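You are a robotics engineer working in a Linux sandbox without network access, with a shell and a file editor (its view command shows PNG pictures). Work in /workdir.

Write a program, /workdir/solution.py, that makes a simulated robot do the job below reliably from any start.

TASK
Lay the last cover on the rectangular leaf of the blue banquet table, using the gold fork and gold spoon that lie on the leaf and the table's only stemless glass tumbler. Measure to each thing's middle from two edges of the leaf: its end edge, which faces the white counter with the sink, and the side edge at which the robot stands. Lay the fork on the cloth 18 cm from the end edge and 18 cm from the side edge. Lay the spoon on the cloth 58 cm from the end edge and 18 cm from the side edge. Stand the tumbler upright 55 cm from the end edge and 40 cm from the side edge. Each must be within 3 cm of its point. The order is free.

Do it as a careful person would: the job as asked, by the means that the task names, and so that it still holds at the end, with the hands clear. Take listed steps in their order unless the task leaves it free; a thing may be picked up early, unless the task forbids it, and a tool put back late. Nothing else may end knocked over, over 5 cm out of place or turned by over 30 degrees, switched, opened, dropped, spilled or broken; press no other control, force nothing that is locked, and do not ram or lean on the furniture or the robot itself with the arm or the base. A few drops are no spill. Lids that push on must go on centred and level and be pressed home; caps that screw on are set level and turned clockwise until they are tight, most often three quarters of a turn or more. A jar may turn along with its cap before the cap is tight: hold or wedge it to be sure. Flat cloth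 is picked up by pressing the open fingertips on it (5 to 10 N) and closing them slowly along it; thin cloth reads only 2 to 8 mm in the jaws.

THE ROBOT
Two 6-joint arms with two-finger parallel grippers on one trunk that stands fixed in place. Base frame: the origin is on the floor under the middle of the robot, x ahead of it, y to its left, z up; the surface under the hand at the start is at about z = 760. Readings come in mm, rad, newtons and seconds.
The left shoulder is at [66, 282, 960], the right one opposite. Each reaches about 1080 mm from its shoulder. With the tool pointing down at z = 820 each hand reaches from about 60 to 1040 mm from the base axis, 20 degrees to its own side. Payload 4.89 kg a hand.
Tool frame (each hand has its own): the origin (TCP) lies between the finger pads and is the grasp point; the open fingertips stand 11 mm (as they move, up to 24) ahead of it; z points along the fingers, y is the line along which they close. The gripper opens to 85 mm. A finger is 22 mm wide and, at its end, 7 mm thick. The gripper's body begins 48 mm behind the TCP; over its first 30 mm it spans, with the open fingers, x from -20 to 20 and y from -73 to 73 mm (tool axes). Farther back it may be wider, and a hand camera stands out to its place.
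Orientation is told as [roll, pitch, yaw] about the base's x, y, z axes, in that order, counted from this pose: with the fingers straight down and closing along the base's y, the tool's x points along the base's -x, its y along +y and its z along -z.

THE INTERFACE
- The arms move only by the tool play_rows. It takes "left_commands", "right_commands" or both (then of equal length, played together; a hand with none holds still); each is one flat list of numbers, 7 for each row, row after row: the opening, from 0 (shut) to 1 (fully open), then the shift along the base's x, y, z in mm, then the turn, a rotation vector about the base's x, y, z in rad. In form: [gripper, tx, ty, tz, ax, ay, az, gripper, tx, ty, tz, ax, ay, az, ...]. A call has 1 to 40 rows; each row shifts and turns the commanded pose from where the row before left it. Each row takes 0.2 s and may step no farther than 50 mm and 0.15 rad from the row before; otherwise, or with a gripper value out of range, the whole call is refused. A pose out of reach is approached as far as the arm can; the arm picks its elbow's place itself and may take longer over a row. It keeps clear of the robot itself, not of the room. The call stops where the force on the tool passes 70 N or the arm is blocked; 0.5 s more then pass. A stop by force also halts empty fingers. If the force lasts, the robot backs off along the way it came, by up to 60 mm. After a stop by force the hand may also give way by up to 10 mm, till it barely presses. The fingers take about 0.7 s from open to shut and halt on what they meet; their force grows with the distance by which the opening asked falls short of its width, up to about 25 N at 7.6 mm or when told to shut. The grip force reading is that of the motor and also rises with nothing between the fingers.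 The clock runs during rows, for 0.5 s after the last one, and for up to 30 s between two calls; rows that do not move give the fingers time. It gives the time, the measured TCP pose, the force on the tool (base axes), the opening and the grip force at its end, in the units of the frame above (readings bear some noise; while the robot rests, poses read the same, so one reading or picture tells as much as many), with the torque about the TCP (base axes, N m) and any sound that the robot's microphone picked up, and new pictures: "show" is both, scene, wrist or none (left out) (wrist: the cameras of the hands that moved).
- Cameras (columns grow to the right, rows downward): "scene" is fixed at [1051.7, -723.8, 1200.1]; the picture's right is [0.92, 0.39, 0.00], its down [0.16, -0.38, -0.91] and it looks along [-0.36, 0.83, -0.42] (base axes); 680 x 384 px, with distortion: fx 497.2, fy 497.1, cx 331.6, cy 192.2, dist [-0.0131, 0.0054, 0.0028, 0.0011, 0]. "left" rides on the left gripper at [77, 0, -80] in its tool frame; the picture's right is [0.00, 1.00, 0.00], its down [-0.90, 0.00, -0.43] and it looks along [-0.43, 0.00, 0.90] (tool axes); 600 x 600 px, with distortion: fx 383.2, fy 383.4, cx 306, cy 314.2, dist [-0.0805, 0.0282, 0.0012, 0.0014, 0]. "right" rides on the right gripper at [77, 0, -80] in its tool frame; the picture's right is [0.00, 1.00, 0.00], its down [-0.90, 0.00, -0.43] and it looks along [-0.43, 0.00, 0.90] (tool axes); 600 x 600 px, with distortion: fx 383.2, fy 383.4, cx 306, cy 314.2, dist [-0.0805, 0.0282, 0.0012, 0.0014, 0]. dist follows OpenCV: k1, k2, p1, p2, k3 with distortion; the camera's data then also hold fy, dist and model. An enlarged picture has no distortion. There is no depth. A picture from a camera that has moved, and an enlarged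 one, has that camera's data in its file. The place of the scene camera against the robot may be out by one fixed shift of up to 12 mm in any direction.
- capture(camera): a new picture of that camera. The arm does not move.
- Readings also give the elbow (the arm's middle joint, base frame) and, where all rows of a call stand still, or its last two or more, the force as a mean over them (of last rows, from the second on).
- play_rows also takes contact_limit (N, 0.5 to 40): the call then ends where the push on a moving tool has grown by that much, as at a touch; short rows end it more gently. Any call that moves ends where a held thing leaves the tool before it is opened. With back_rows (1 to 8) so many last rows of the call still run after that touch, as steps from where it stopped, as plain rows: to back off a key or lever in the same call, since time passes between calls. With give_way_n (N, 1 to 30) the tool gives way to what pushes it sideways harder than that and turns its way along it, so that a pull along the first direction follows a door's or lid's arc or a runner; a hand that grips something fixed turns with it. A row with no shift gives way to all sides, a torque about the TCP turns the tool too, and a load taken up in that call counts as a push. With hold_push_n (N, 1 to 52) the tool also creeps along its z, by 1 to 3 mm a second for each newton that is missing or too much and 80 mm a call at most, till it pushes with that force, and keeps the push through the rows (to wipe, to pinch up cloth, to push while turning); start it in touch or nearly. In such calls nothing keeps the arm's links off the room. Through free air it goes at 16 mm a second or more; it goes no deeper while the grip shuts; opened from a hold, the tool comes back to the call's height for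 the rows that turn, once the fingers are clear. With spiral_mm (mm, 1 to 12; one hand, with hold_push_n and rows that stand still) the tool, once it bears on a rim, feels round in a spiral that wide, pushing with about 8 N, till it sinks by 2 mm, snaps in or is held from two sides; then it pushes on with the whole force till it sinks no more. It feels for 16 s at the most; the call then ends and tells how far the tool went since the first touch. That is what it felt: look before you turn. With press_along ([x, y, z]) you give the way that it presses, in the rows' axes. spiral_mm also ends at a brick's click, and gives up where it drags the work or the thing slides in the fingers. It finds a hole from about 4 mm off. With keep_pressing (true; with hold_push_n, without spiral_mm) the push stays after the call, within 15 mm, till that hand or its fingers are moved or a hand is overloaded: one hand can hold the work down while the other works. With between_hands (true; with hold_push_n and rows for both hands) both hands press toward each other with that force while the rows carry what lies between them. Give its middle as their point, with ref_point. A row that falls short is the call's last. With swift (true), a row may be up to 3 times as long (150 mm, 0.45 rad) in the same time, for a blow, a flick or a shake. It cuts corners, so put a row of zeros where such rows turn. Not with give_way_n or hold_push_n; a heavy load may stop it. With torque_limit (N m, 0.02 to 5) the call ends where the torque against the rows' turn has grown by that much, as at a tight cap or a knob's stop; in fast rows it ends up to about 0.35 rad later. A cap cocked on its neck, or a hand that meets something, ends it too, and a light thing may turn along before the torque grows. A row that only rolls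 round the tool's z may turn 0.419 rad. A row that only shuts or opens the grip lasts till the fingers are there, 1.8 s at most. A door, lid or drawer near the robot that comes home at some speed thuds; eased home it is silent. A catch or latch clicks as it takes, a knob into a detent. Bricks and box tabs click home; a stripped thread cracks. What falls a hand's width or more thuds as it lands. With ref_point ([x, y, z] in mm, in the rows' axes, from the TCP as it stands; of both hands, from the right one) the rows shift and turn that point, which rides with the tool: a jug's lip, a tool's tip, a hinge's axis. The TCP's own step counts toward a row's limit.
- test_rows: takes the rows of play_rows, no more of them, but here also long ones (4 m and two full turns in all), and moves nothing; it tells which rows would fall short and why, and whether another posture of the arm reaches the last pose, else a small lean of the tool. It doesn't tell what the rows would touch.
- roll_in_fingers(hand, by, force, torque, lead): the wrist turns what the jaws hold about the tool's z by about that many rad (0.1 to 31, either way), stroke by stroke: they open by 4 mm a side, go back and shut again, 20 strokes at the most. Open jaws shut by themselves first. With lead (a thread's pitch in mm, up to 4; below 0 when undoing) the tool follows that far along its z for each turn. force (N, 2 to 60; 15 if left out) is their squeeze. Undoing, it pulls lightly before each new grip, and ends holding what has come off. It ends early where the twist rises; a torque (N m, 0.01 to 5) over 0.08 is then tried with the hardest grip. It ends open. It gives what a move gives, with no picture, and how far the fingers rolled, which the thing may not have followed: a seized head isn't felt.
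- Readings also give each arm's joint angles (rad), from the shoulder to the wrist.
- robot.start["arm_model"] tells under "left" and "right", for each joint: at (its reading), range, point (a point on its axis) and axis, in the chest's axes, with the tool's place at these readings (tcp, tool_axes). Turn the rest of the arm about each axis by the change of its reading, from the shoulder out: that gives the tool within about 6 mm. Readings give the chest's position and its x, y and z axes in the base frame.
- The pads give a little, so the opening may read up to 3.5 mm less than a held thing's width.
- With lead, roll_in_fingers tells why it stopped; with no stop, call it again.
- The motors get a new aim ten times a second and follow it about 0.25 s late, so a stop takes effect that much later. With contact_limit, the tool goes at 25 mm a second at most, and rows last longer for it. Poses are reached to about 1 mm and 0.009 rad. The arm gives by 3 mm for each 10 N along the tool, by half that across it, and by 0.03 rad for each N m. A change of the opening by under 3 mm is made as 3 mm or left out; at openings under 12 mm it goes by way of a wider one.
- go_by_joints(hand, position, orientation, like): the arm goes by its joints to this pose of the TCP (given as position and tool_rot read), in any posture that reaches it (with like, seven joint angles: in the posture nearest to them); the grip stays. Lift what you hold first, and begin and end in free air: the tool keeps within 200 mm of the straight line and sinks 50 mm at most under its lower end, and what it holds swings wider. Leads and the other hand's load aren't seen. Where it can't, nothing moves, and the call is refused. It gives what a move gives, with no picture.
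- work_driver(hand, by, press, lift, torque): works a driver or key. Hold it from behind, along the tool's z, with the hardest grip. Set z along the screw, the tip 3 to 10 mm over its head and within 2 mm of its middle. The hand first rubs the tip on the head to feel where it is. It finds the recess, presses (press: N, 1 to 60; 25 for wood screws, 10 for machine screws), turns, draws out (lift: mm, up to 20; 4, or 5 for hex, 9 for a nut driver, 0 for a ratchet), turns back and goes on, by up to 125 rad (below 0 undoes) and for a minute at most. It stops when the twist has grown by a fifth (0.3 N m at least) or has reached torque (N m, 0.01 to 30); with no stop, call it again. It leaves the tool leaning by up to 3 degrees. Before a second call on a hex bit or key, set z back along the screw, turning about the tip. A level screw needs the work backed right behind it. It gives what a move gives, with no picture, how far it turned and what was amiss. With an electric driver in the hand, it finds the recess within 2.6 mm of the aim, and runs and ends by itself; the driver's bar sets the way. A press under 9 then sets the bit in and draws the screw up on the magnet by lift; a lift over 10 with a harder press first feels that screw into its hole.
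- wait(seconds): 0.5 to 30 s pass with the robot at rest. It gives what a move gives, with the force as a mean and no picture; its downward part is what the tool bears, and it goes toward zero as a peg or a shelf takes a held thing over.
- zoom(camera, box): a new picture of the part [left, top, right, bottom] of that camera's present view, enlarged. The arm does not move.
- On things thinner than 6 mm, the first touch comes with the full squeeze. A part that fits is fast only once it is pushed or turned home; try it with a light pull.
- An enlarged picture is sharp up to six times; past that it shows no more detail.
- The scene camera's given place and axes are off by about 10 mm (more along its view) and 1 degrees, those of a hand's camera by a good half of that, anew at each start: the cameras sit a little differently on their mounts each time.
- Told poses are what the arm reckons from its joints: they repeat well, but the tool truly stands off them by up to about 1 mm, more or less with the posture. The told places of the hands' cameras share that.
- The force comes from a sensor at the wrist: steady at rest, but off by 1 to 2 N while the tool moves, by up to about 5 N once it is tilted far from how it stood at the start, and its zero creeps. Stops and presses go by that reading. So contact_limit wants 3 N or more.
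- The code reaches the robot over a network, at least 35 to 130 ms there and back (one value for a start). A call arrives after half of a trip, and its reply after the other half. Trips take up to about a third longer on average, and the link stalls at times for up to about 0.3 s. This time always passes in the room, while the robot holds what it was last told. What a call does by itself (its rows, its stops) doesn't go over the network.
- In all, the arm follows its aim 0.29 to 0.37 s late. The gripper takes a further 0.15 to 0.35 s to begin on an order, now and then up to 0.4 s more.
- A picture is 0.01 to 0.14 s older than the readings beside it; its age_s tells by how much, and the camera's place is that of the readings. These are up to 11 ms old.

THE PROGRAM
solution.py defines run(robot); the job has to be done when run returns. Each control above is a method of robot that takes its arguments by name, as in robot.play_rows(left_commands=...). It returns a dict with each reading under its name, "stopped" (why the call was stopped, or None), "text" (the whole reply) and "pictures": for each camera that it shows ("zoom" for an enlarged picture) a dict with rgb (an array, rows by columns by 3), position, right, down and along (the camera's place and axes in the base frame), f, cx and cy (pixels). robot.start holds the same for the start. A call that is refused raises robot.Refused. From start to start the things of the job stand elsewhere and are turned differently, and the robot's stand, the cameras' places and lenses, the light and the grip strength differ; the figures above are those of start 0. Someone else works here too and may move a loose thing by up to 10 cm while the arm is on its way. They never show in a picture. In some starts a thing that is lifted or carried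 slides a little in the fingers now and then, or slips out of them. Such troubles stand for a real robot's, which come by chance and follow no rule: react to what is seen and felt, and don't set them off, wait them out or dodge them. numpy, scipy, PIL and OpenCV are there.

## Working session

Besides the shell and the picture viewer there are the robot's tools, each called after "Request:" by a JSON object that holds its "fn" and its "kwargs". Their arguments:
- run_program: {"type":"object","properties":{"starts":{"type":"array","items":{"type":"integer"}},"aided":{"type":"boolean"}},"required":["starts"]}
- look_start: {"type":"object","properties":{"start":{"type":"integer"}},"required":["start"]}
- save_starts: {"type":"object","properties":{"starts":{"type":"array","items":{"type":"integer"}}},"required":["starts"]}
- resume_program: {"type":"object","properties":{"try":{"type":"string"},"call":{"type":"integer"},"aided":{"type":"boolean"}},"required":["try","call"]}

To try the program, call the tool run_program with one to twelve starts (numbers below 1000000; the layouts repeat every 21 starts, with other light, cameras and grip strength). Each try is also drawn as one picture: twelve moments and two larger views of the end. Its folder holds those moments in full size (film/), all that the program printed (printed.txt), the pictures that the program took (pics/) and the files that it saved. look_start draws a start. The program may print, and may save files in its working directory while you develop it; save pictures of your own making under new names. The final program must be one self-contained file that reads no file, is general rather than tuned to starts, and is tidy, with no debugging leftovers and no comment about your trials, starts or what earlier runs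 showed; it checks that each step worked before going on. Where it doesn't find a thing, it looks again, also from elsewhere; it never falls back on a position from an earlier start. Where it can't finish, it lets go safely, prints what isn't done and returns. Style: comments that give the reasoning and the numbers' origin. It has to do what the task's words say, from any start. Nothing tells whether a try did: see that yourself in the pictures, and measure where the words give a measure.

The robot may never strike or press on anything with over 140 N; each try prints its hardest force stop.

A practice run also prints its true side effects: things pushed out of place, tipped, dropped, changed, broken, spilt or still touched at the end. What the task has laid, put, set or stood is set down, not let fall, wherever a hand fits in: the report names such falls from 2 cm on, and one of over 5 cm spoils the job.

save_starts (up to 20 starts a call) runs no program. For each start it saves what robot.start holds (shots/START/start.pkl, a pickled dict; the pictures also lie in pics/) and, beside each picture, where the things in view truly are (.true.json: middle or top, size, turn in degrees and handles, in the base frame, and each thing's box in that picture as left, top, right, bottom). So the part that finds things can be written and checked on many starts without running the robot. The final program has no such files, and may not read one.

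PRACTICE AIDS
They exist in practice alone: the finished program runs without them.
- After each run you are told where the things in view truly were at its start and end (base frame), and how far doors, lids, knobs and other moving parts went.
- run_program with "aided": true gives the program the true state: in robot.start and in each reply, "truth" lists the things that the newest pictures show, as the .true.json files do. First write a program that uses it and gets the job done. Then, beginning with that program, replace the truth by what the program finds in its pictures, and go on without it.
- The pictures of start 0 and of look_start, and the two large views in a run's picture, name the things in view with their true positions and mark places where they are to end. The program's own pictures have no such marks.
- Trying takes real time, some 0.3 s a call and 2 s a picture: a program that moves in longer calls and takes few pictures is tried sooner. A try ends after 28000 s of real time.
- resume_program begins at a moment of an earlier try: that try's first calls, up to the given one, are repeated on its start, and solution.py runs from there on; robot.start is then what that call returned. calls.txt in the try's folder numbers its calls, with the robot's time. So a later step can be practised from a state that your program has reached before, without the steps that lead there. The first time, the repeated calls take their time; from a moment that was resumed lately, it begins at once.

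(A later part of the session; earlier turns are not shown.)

Request:
{"fn": "run_program", "kwargs": {"starts": [107,108,109,110,111,112,113,114,115,116]}}

```text
start 107: the program ran to its end; ended at 52 s after 19 calls; force stops 0; side effects: none; picture: runs/011_start107/film.png
truly, at the start (base frame, mm): dinner fork middle [992.0, 14.0, 767.0], turned -90.0 degrees; soup spoon middle [886.0, 56.0, 768.0], turned -90.0 degrees; water glass middle [954.0, -416.0, 802.0], turned -36.0 degrees; napkin ring middle [630.0, -506.0, 801.0], turned 79.0 degrees; charger plate middle [582.0, -497.0, 769.0], turned -90.0 degrees; napkin middle [506.0, -472.0, 769.0], its own corners [[611.0, -603.0, 773.0], [646.0, -410.0, 772.0], [393.0, -372.0, 665.0], [373.0, -490.0, 686.0]], 39% lying open
truly, at the end (base frame, mm): dinner fork middle [992.0, 14.0, 767.0], turned -90.0 degrees; soup spoon middle [777.0, -115.0, 768.0], turned 0.0 degrees; water glass middle [954.0, -416.0, 802.0], turned -36.0 degrees; napkin ring middle [630.0, -506.0, 801.0], turned 79.0 degrees; napkin middle [506.0, -472.0, 769.0], its own corners [[611.0, -603.0, 773.0], [646.0, -410.0, 772.0], [393.0, -372.0, 665.0], [373.0, -490.0, 686.0]], 39% lying open; charger plate middle [582.0, -497.0, 769.0], turned -90.0 degrees; wine glass middle [630.0, -722.0, 862.0], turned -90.0 degrees
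Giving up: row 6 steps farther than a row can; nothing moved.
Not done: the fork is 346 mm from its point.
Not done: the tumbler is 333 mm from its point.

start 108: the program ran to its end; ended at 139 s after 50 calls; force stops 0; side effects: none; picture: runs/011_start108/film.png
truly, at the start (base frame, mm): dinner fork middle [1024.0, 221.0, 767.0], turned -90.0 degrees; square table leaf top [1200.0, 110.0, 760.0], turned -90.0 degrees; soup spoon middle [787.0, 31.0, 768.0], turned -90.0 degrees; water glass middle [952.0, -521.0, 802.0], turned -50.0 degrees; napkin middle [506.0, -472.0, 769.0], its own corners [[611.0, -603.0, 773.0], [646.0, -410.0, 772.0], [393.0, -372.0, 665.0], [373.0, -490.0, 686.0]], 39% lying open; napkin ring middle [630.0, -506.0, 801.0], turned 79.0 degrees; charger plate middle [582.0, -497.0, 769.0], turned -90.0 degrees
truly, at the end (base frame, mm): dinner fork middle [779.0, 285.0, 767.0], turned 0.0 degrees; square table leaf top [1200.0, 110.0, 760.0], turned -90.0 degrees; soup spoon middle [779.0, -114.0, 768.0], turned 0.0 degrees; water glass middle [997.0, -83.0, 802.0], turned 26.0 degrees; napkin ring middle [630.0, -506.0, 801.0], turned 79.0 degrees; napkin middle [506.0, -472.0, 769.0], its own corners [[611.0, -603.0, 773.0], [646.0, -410.0, 772.0], [393.0, -372.0, 665.0], [373.0, -490.0, 686.0]], 39% lying open; charger plate middle [582.0, -497.0, 769.0], turned -90.0 degrees; wine glass middle [630.0, -722.0, 862.0], turned -90.0 degrees
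truly, parts that move: gas slider slides from 0 (shut) to 9 (open) mm: 0 at the start, 0 to 0 on the way, 0 at the end; igniter key slides from 0 (shut) to 5 (open) mm: -0 at the start, -0 to -0 on the way, -0 at the end

start 109: the program ran to its end; ended at 128 s after 44 calls; force stops 0; side effects: none; picture: runs/011_start109/film.png
truly, at the start (base frame, mm): dinner fork middle [817.0, -62.0, 767.0], turned -90.0 degrees; soup spoon middle [875.0, 72.0, 768.0], turned -90.0 degrees; water glass middle [989.0, -467.0, 802.0], turned 146.0 degrees; napkin ring middle [630.0, -406.0, 801.0], turned 79.0 degrees; napkin middle [506.0, -372.0, 769.0], its own corners [[611.0, -503.0, 773.0], [646.0, -310.0, 772.0], [393.0, -272.0, 665.0], [373.0, -390.0, 686.0]], 39% lying open; charger plate middle [582.0, -397.0, 769.0], turned -90.0 degrees; wine glass middle [630.0, -622.0, 862.0], turned -90.0 degrees
truly, at the end (base frame, mm): dinner fork middle [777.0, 386.0, 767.0], turned 0.0 degrees; square table leaf top [1200.0, 210.0, 760.0], turned -90.0 degrees; soup spoon middle [781.0, -14.0, 768.0], turned 0.0 degrees; water glass middle [995.0, 15.0, 802.0], turned -137.0 degrees; wine glass middle [630.0, -622.0, 862.0], turned -90.0 degrees; napkin ring middle [630.0, -406.0, 801.0], turned 79.0 degrees; napkin middle [506.0, -372.0, 769.0], its own corners [[611.0, -503.0, 773.0], [646.0, -310.0, 772.0], [393.0, -272.0, 665.0], [373.0, -390.0, 686.0]], 39% lying open; charger plate middle [582.0, -397.0, 769.0], turned -90.0 degrees

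start 110: the program ran to its end; ended at 174 s after 76 calls; force stops 0; side effects: none; picture: runs/011_start110/film.png
truly, at the start (base frame, mm): dinner fork middle [895.0, 43.0, 767.0], turned -90.0 degrees; square table leaf top [1200.0, 160.0, 760.0], turned -90.0 degrees; soup spoon middle [600.0, 30.0, 768.0], turned -90.0 degrees; water glass middle [888.0, -360.0, 802.0], turned -65.0 degrees; napkin ring middle [630.0, -456.0, 801.0], turned 79.0 degrees; charger plate middle [582.0, -447.0, 769.0], turned -90.0 degrees; napkin middle [506.0, -422.0, 769.0], its own corners [[611.0, -553.0, 773.0], [646.0, -360.0, 772.0], [393.0, -322.0, 665.0], [373.0, -440.0, 686.0]], 39% lying open
truly, at the end (base frame, mm): dinner fork middle [783.0, 334.0, 767.0], turned -1.0 degrees; square table leaf top [1200.0, 160.0, 760.0], turned -90.0 degrees; soup spoon middle [778.0, -66.0, 768.0], turned 0.0 degrees; water glass middle [998.0, -35.0, 802.0], turned -25.0 degrees; napkin ring middle [630.0, -456.0, 801.0], turned 79.0 degrees; napkin middle [506.0, -422.0, 769.0], its own corners [[611.0, -553.0, 773.0], [646.0, -360.0, 772.0], [393.0, -322.0, 665.0], [373.0, -440.0, 686.0]], 39% lying open; wine glass middle [630.0, -672.0, 862.0], turned -90.0 degrees; charger plate middle [582.0, -447.0, 769.0], turned -90.0 degrees
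truly, parts that move: gas slider slides from 0 (shut) to 9 (open) mm: 0 at the start, 0 to 0 on the way, 0 at the end
Trying again: the jaws read 0.0 mm on closing round the fork.
Trying again: the left hand was stopped: stopped in row 8 (left hand): the held thing left the tool; the commanded pose is now the measured one.
Trying again: the right hand was stopped: stopped in row 21 (right hand): the held thing left the tool; the commanded pose is now the measured one.
Trying again: the right hand was stopped: stopped in row 4 (right hand): the held thing left the tool; the commanded pose is now the measured one.

start 111: the program ran to its end; ended at 131 s after 50 calls; force stops 0; side effects: none; picture: runs/011_start111/film.png
truly, at the start (base frame, mm): dinner fork middle [829.0, 212.0, 767.0], turned -90.0 degrees; square table leaf top [1200.0, 210.0, 760.0], turned -90.0 degrees; soup spoon middle [636.0, 4.0, 768.0], turned -90.0 degrees; water glass middle [953.0, -308.0, 802.0], turned 52.0 degrees; napkin ring middle [630.0, -406.0, 801.0], turned 79.0 degrees; charger plate middle [582.0, -397.0, 769.0], turned -90.0 degrees; napkin middle [506.0, -372.0, 769.0], its own corners [[611.0, -503.0, 773.0], [646.0, -310.0, 772.0], [393.0, -272.0, 665.0], [373.0, -390.0, 686.0]], 39% lying open
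truly, at the end (base frame, mm): dinner fork middle [778.0, 385.0, 767.0], turned 0.0 degrees; square table leaf top [1200.0, 210.0, 760.0], turned -90.0 degrees; soup spoon middle [777.0, -16.0, 768.0], turned 0.0 degrees; water glass middle [996.0, 15.0, 802.0], turned 95.0 degrees; wine glass middle [630.0, -622.0, 862.0], turned -90.0 degrees; napkin ring middle [630.0, -406.0, 801.0], turned 79.0 degrees; napkin middle [506.0, -372.0, 769.0], its own corners [[611.0, -503.0, 773.0], [646.0, -310.0, 772.0], [393.0, -272.0, 665.0], [373.0, -390.0, 686.0]], 39% lying open; charger plate middle [582.0, -397.0, 769.0], turned -90.0 degrees
Trying again: the jaws read 0.0 mm on closing round the fork.

start 112: the program ran to its end; ended at 140 s after 51 calls; force stops 0; side effects: none; picture: runs/011_start112/film.png
truly, at the start (base frame, mm): dinner fork middle [708.0, -77.0, 767.0], turned 0.0 degrees; square table leaf top [690.0, 450.0, 760.0], turned 0.0 degrees; soup spoon middle [764.0, -25.0, 768.0], turned 0.0 degrees; water glass middle [1118.0, 464.0, 802.0], turned 165.0 degrees
truly, at the end (base frame, mm): dinner fork middle [516.0, 28.0, 767.0], turned 90.0 degrees; square table leaf top [690.0, 450.0, 760.0], turned 0.0 degrees; soup spoon middle [920.0, 30.0, 768.0], turned 89.0 degrees; water glass middle [887.0, 249.0, 802.0], turned 141.0 degrees; gas lighter middle [635.0, 756.0, 770.0], turned 0.0 degrees; igniter key middle [635.0, 728.0, 785.0], slid to -0.0 (shut 0.0, open 5.0)
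truly, parts that move: igniter key slides from 0 (shut) to 5 (open) mm: -0 at the start, -0 to -0 on the way, -0 at the end
Trying again: the jaws read 0.0 mm on closing round the spoon.

start 113: the program ran to its end; ended at 118 s after 43 calls; force stops 0; side effects: none; picture: runs/011_start113/film.png
truly, at the start (base frame, mm): dinner fork middle [974.0, 111.0, 767.0], turned -90.0 degrees; square table leaf top [1200.0, 210.0, 760.0], turned -90.0 degrees; soup spoon middle [673.0, 14.0, 768.0], turned -90.0 degrees; water glass middle [990.0, -265.0, 802.0], turned 172.0 degrees; napkin middle [506.0, -372.0, 769.0], its own corners [[611.0, -503.0, 773.0], [646.0, -310.0, 772.0], [393.0, -272.0, 665.0], [373.0, -390.0, 686.0]], 39% lying open; napkin ring middle [630.0, -406.0, 801.0], turned 79.0 degrees; charger plate middle [582.0, -397.0, 769.0], turned -90.0 degrees
truly, at the end (base frame, mm): dinner fork middle [777.0, 385.0, 767.0], turned 0.0 degrees; square table leaf top [1200.0, 210.0, 760.0], turned -90.0 degrees; soup spoon middle [778.0, -12.0, 768.0], turned 0.0 degrees; water glass middle [997.0, 14.0, 802.0], turned -163.0 degrees; wine glass middle [630.0, -622.0, 862.0], turned -90.0 degrees; napkin ring middle [630.0, -406.0, 801.0], turned 79.0 degrees; napkin middle [506.0, -372.0, 769.0], its own corners [[611.0, -503.0, 773.0], [646.0, -310.0, 772.0], [393.0, -272.0, 665.0], [373.0, -390.0, 686.0]], 39% lying open; charger plate middle [582.0, -397.0, 769.0], turned -90.0 degrees
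truly, parts that move: gas slider slides from 0 (shut) to 9 (open) mm: 0 at the start, 0 to 0 on the way, 0 at the end; igniter key slides from 0 (shut) to 5 (open) mm: -0 at the start, -0 to -0 on the way, -0 at the end

start 114: the program ran to its end; ended at 129 s after 50 calls; force stops 0; side effects: none; picture: runs/011_start114/film.png
truly, at the start (base frame, mm): dinner fork middle [833.0, 188.0, 767.0], turned -90.0 degrees; square table leaf top [1200.0, 160.0, 760.0], turned -90.0 degrees; soup spoon middle [626.0, -130.0, 768.0], turned -90.0 degrees; water glass middle [909.0, -381.0, 802.0], turned 141.0 degrees; napkin middle [506.0, -422.0, 769.0], its own corners [[611.0, -553.0, 773.0], [646.0, -360.0, 772.0], [393.0, -322.0, 665.0], [373.0, -440.0, 686.0]], 39% lying open; napkin ring middle [630.0, -456.0, 801.0], turned 79.0 degrees; charger plate middle [582.0, -447.0, 769.0], turned -90.0 degrees
truly, at the end (base frame, mm): dinner fork middle [777.0, 336.0, 767.0], turned 0.0 degrees; square table leaf top [1200.0, 160.0, 760.0], turned -90.0 degrees; soup spoon middle [778.0, -65.0, 768.0], turned 0.0 degrees; water glass middle [998.0, -37.0, 802.0], turned -169.0 degrees; napkin ring middle [630.0, -456.0, 801.0], turned 79.0 degrees; napkin middle [506.0, -422.0, 769.0], its own corners [[611.0, -553.0, 773.0], [646.0, -360.0, 772.0], [393.0, -322.0, 665.0], [373.0, -440.0, 686.0]], 39% lying open; wine glass middle [630.0, -672.0, 862.0], turned -90.0 degrees; charger plate middle [582.0, -447.0, 769.0], turned -90.0 degrees
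truly, parts that move: gas slider slides from 0 (shut) to 9 (open) mm: 0 at the start, 0 to 0 on the way, 0 at the end
Trying again: the jaws read 0.0 mm on closing round the fork.

start 115: the program ran to its end; ended at 130 s after 51 calls; force stops 0; side effects: none; picture: runs/011_start115/film.png
truly, at the start (base frame, mm): dinner fork middle [781.0, 126.0, 767.0], turned -90.0 degrees; square table leaf top [1200.0, 210.0, 760.0], turned -90.0 degrees; soup spoon middle [693.0, 37.0, 768.0], turned -90.0 degrees; water glass middle [922.0, -342.0, 802.0], turned -149.0 degrees; napkin ring middle [630.0, -406.0, 801.0], turned 79.0 degrees; charger plate middle [582.0, -397.0, 769.0], turned -90.0 degrees; napkin middle [506.0, -372.0, 769.0], its own corners [[611.0, -503.0, 773.0], [646.0, -310.0, 772.0], [393.0, -272.0, 665.0], [373.0, -390.0, 686.0]], 39% lying open; wine glass middle [630.0, -622.0, 862.0], turned -90.0 degrees
truly, at the end (base frame, mm): dinner fork middle [775.0, 385.0, 767.0], turned 0.0 degrees; square table leaf top [1200.0, 210.0, 760.0], turned -90.0 degrees; soup spoon middle [779.0, -15.0, 768.0], turned 0.0 degrees; water glass middle [998.0, 15.0, 802.0], turned -89.0 degrees; wine glass middle [630.0, -622.0, 862.0], turned -90.0 degrees; napkin ring middle [630.0, -406.0, 801.0], turned 79.0 degrees; napkin middle [506.0, -372.0, 769.0], its own corners [[611.0, -503.0, 773.0], [646.0, -310.0, 772.0], [393.0, -272.0, 665.0], [373.0, -390.0, 686.0]], 39% lying open; charger plate middle [582.0, -397.0, 769.0], turned -90.0 degrees
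Trying again: the jaws read 0.0 mm on closing round the fork.

start 116: the program ran to its end; ended at 171 s after 73 calls; force stops 0; side effects: none; picture: runs/011_start116/film.png
truly, at the start (base frame, mm): dinner fork middle [928.0, 304.0, 767.0], turned -90.0 degrees; square table leaf top [1200.0, 210.0, 760.0], turned -90.0 degrees; soup spoon middle [888.0, -41.0, 768.0], turned -90.0 degrees; water glass middle [999.0, -458.0, 802.0], turned 143.0 degrees; napkin ring middle [630.0, -406.0, 801.0], turned 79.0 degrees; charger plate middle [582.0, -397.0, 769.0], turned -90.0 degrees; napkin middle [506.0, -372.0, 769.0], its own corners [[611.0, -503.0, 773.0], [646.0, -310.0, 772.0], [393.0, -272.0, 665.0], [373.0, -390.0, 686.0]], 39% lying open; wine glass middle [630.0, -622.0, 862.0], turned -90.0 degrees
truly, at the end (base frame, mm): dinner fork middle [777.0, 385.0, 767.0], turned 0.0 degrees; square table leaf top [1200.0, 210.0, 760.0], turned -90.0 degrees; soup spoon middle [779.0, -14.0, 768.0], turned -1.0 degrees; water glass middle [998.0, 16.0, 802.0], turned -140.0 degrees; wine glass middle [630.0, -622.0, 862.0], turned -90.0 degrees; napkin ring middle [630.0, -406.0, 801.0], turned 79.0 degrees; napkin middle [506.0, -372.0, 769.0], its own corners [[611.0, -503.0, 773.0], [646.0, -310.0, 772.0], [393.0, -272.0, 665.0], [373.0, -390.0, 686.0]], 39% lying open; charger plate middle [582.0, -397.0, 769.0], turned -90.0 degrees
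truly, parts that move: gas slider slides from 0 (shut) to 9 (open) mm: 0 at the start, 0 to 0 on the way, 0 at the end
Trying again: the left hand was stopped: stopped in row 17 (left hand): the held thing left the tool; the commanded pose is now the measured one.
Trying again: the left hand was stopped: stopped in row 4 (left hand): the held thing left the tool; the commanded pose is now the measured one.
Trying again: the right hand was stopped: stopped in row 10 (right hand): the held thing left the tool; the commanded pose is now the measured one.
Trying again: the right hand was stopped: stopped in row 18 (right hand): the held thing left the tool; the commanded pose is now the measured one.
Trying again: the fingers met something 16 mm over the tumbler's grip.
```

```bash
cd /workdir; for s in 107 110 111 112 116; do echo "== $s"; cat runs/011_start$s/log.txt; done
```

```text
== 107
leaf [598.  464.4] -90.12
leaf [597.9 464.3] -90.11
  saw {'spoon': ([409.2, 288.8], 0, 0.91), 'fork': ([451.3, 395.0], 0, 0.82), 'tumbler': ([880.2, 357.6], 90, 1.0)}
spoon left  [886.0, 55.0, 787.0, 270.0, 0.0, 0.0] 1 18
  saw {'spoon': ([408.5, 288.8], 1, 0.9)}
    on closing round 11.5 [0.6, -0.3, -0.2]
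    after lifting 11.5 [0.0, -0.4, -1.8]
    after carrying 11.5 [0.3, -0.1, -1.2]
  saw {'spoon': ([579.4, 179.2], 90, 0.91)}
fork left hook [1008.0, 12.0, 788.0, 360.0, 0.0, 38.0] 1 47
== 110
leaf [598.6 513.7] -89.99
leaf [598.6 514. ] -90.0
  saw {'spoon': ([485.3, 2.5], 0, 0.93), 'fork': ([471.9, 297.3], 0, 0.86), 'tumbler': ([874.7, 289.8], 90, 1.9)}
fork left  [896.0, 43.0, 788.0, 270.0, 0.0, 5.0] 1 18
  saw {'fork': ([471.2, 294.8], 0, 0.89)}
    on closing round 0.0 [0.3, 0.9, 0.0]
   !! the jaws read 0.0 mm on closing round the fork
  saw {'fork': ([552.7, 318.1], -2, 0.89)}
fork left  [915.0, -32.0, 791.0, 268.0, 6.0, 20.0] 1 38
  saw {'fork': ([553.6, 318.2], -1, 0.9)}
    on closing round 8.1 [-0.1, 1.2, 0.7]
    after lifting 8.1 [-1.1, 1.0, -0.9]
   !! the left hand was stopped: stopped in row 8 (left hand): the held thing left the tool; the commanded pose is now the measured one
  saw {'fork': ([501.2, 298.8], 9, 0.88)}
fork left  [897.0, 16.0, 788.0, 279.0, 0.0, 10.0] 1 54
  saw {'fork': ([500.7, 298.6], 9, 0.89)}
    on closing round 9.2 [-0.1, 0.7, 0.2]
    after lifting 9.2 [0.1, 1.5, -0.6]
    after carrying 8.4 [-0.4, 0.5, -0.5]
  saw {'fork': ([180.7, 186.0], 89, 0.88)}
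spoon right  [601.0, 29.0, 787.0, 270.0, 0.0, 0.0] 1 14
  saw {'spoon': ([483.9, 1.0], 0, 0.94)}
    on closing round 11.5 [0.0, 0.3, 0.5]
    after lifting 11.5 [-0.1, 0.6, -0.7]
   !! the right hand was stopped: stopped in row 21 (right hand): the held thing left the tool; the commanded pose is now the measured one
  saw {'spoon': ([556.6, 127.9], 66, 0.93)}
spoon right  [726.0, -43.0, 787.0, 336.0, 0.0, 0.0] 1 101
  saw {'spoon': ([556.6, 128.8], 66, 0.93)}
    on closing round 11.5 [-0.2, 0.0, 0.6]
   !! the right hand was stopped: stopped in row 4 (right hand): the held thing left the tool; the commanded pose is now the measured one
  saw {'spoon': ([554.4, 128.0], 66, 0.92)}
spoon right  [727.0, -40.0, 787.0, 336.0, 0.0, 0.0] 1 116
  saw {'spoon': ([555.1, 128.5], 66, 0.92)}
    on closing round 11.5 [-0.2, 0.0, 0.3]
    after lifting 11.5 [0.0, 0.3, -0.7]
    after carrying 11.5 [-0.1, 0.1, -0.3]
  saw {'spoon': ([580.6, 180.0], 89, 0.92)}
tumbler right  [888.0, -361.0, 844.0, -16.0, 0.0, 30.0] 1 134
  saw {'tumbler': ([874.3, 289.4], 90, 1.0)}
    on closing round 76.7 [-1.5, -0.8, -1.5]
    after lifting 76.7 [-0.8, -0.1, -3.7]
    after carrying 75.3 [-1.4, 1.1, -2.3]
  saw {'tumbler': ([549.8, 399.9], 90, 1.0)}
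  saw {'fork': ([181.3, 185.8], 89, 0.87)}
  saw {'spoon': ([580.2, 181.0], 90, 0.94), 'tumbler': ([550.1, 400.6], 90, 1.0)}
== 111
leaf [595.7 564.5] -89.9
leaf [595.5 564.8] -89.87
  saw {'fork': ([352.6, 231.6], 0, 0.83), 'spoon': ([561.4, 39.5], 0, 0.95), 'tumbler': ([874.1, 356.2], 90, 2.0)}
fork left  [828.0, 213.0, 787.0, 270.0, 0.0, 0.0] 1 18
  saw {'fork': ([353.3, 231.5], 0, 0.91)}
    on closing round 0.0 [0.8, 0.8, 3.6]
   !! the jaws read 0.0 mm on closing round the fork
  saw {'fork': ([433.8, 252.9], 4, 0.9)}
fork left  [849.0, 132.0, 787.0, 275.0, 0.0, 0.0] 1 38
  saw {'fork': ([435.7, 252.9], 5, 0.9)}
    on closing round 8.4 [-0.6, 0.0, -0.3]
    after lifting 8.4 [0.0, 0.1, -0.6]
    after carrying 8.4 [-0.2, -0.2, -0.9]
  saw {'fork': ([180.0, 182.4], 90, 0.9)}
spoon right  [636.0, 3.0, 787.0, 270.0, 0.0, 0.0] 1 13
  saw {'spoon': ([560.1, 39.6], 0, 0.95)}
    on closing round 11.5 [0.1, 0.6, 1.3]
    after lifting 11.5 [0.3, -0.1, -0.4]
    after carrying 11.5 [-0.3, 0.7, 0.0]
  saw {'spoon': ([581.1, 180.6], 90, 0.95)}
tumbler right  [954.0, -308.0, 844.0, -18.0, 0.0, 35.0] 1 89
  saw {'tumbler': ([874.1, 356.4], 90, 1.0)}
    on closing round 77.3 [0.4, -0.7, 0.1]
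    after lifting 77.3 [0.4, -0.2, -2.2]
    after carrying 77.3 [0.9, -1.0, -2.0]
  saw {'tumbler': ([550.6, 400.3], 90, 1.0)}
  saw {'fork': ([179.6, 180.3], 90, 0.88)}
  saw {'spoon': ([581.4, 180.0], 90, 0.96), 'tumbler': ([551.1, 400.2], 90, 1.0)}
== 112
leaf [ 336.9 -150.6] -0.09
leaf [ 336.5 -150.6] -0.03
  saw {'fork': ([372.7, 74.6], 0, 0.87), 'spoon': ([429.0, 127.2], 0, 0.93), 'tumbler': ([783.1, 615.5], 0, 0.78)}
spoon left  [769.0, -23.0, 789.0, 0.0, -3.0, -10.0] 2 18
  saw {'spoon': ([427.1, 126.2], 0, 0.9)}
    on closing round 0.0 [-1.2, 0.1, 0.7]
   !! the jaws read 0.0 mm on closing round the spoon
  saw {'spoon': ([426.9, 127.9], 0, 0.92)}
spoon left  [767.0, -22.0, 789.0, 0.0, -3.0, -10.0] 2 47
  saw {'spoon': ([426.6, 127.9], 0, 0.92)}
    on closing round 11.2 [-0.9, 1.2, 2.4]
    after lifting 11.2 [-1.1, 0.7, -0.5]
    after carrying 11.2 [0.2, -0.7, -0.5]
  saw {'spoon': ([583.2, 181.1], 90, 0.93)}
fork right  [709.0, -76.0, 787.0, 0.0, 0.0, 0.0] 1 31
  saw {'fork': ([372.7, 74.5], 0, 0.89)}
    on closing round 9.2 [-0.5, 0.3, 0.4]
    after lifting 9.2 [-0.3, 0.0, -0.5]
    after carrying 9.2 [-0.2, -0.2, -0.7]
  saw {'fork': ([178.0, 181.1], 90, 0.87)}
tumbler left  [1120.0, 464.0, 844.0, 12.0, 0.0, 50.0] 1 77
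  saw {'tumbler': ([782.4, 615.9], 0, 1.0)}
    on closing round 78.4 [2.6, -1.6, 2.0]
    after lifting 78.4 [3.5, -1.7, -1.3]
    after carrying 78.4 [4.2, -2.2, -1.1]
  saw {'tumbler': ([551.6, 399.9], 0, 1.0)}
  saw {'fork': ([180.3, 178.5], 90, 0.91)}
  saw {'spoon': ([584.3, 181.2], 90, 0.95), 'tumbler': ([551.2, 398.8], 0, 1.0)}
== 116
leaf [598.5 564.5] -90.03
leaf [598.3 565.2] -90.02
  saw {'fork': ([261.6, 330.5], 0, 0.7), 'spoon': ([605.5, 290.0], 0, 0.95), 'tumbler': ([1023.0, 404.4], 90, 1.0)}
fork left  [929.0, 303.0, 787.0, 270.0, 0.0, 0.0] 1 17
  saw {'fork': ([262.3, 330.5], 0, 0.88)}
    on closing round 9.5 [-0.1, 0.4, 0.3]
    after lifting 9.5 [-0.3, 0.8, -1.1]
   !! the left hand was stopped: stopped in row 17 (left hand): the held thing left the tool; the commanded pose is now the measured one
  saw {'fork': ([222.2, 254.3], 48, 0.86)}
fork left  [852.0, 343.0, 787.0, 318.0, 0.0, 0.0] 1 44
  saw {'fork': ([222.0, 254.5], 48, 0.86)}
    on closing round 8.8 [-0.4, 0.3, 0.3]
   !! the left hand was stopped: stopped in row 4 (left hand): the held thing left the tool; the commanded pose is now the measured one
  saw {'fork': ([222.4, 255.5], 48, 0.86)}
fork left  [854.0, 343.0, 787.0, 318.0, 0.0, 0.0] 1 58
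  saw {'fork': ([222.1, 255.6], 48, 0.86)}
    on closing round 9.2 [-0.6, 0.5, 0.8]
    after lifting 9.2 [-0.5, 0.8, -0.9]
    after carrying 9.2 [0.3, -0.1, 0.2]
  saw {'fork': ([180.0, 179.9], 90, 0.88)}
spoon right  [888.0, -40.0, 787.0, 270.0, 0.0, 0.0] 1 13
  saw {'spoon': ([607.0, 291.3], 0, 0.94)}
    on closing round 11.5 [-0.1, 0.1, 0.4]
    after lifting 11.5 [-0.4, 0.0, -1.5]
   !! the right hand was stopped: stopped in row 10 (right hand): the held thing left the tool; the commanded pose is now the measured one
  saw {'spoon': ([598.8, 264.3], 24, 0.9)}
spoon right  [862.0, -34.0, 787.0, 294.0, 0.0, 0.0] 1 100
  saw {'spoon': ([599.6, 264.7], 24, 0.92)}
    on closing round 11.5 [0.3, -0.4, 0.2]
    after lifting 11.5 [0.6, -0.2, -1.0]
   !! the right hand was stopped: stopped in row 18 (right hand): the held thing left the tool; the commanded pose is now the measured one
  saw {'spoon': ([579.1, 181.7], 89, 0.88)}
tumbler right  [1002.0, -458.0, 844.0, -52.0, 0.0, 35.0] 1 118
  saw {'tumbler': ([1025.3, 402.5], 90, 1.0)}
   !! the fingers met something 16 mm over the tumbler's grip
  saw {'tumbler': ([1038.5, 332.7], 90, 1.0)}
tumbler right  [931.0, -473.0, 844.0, -54.0, 0.0, 35.0] 1 130
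  saw {'tumbler': ([1038.1, 332.9], 90, 1.0)}
    on closing round 76.9 [-0.7, 0.3, 0.7]
    after lifting 76.9 [-0.1, 0.2, -2.4]
    after carrying 76.9 [-0.2, -1.8, -2.8]
  saw {'tumbler': ([548.9, 400.7], 90, 1.0)}
  saw {'fork': ([180.5, 179.5], 90, 0.86)}
  saw {'spoon': ([578.6, 182.5], 89, 0.81), 'tumbler': ([546.5, 401.1], 90, 0.99)}
```

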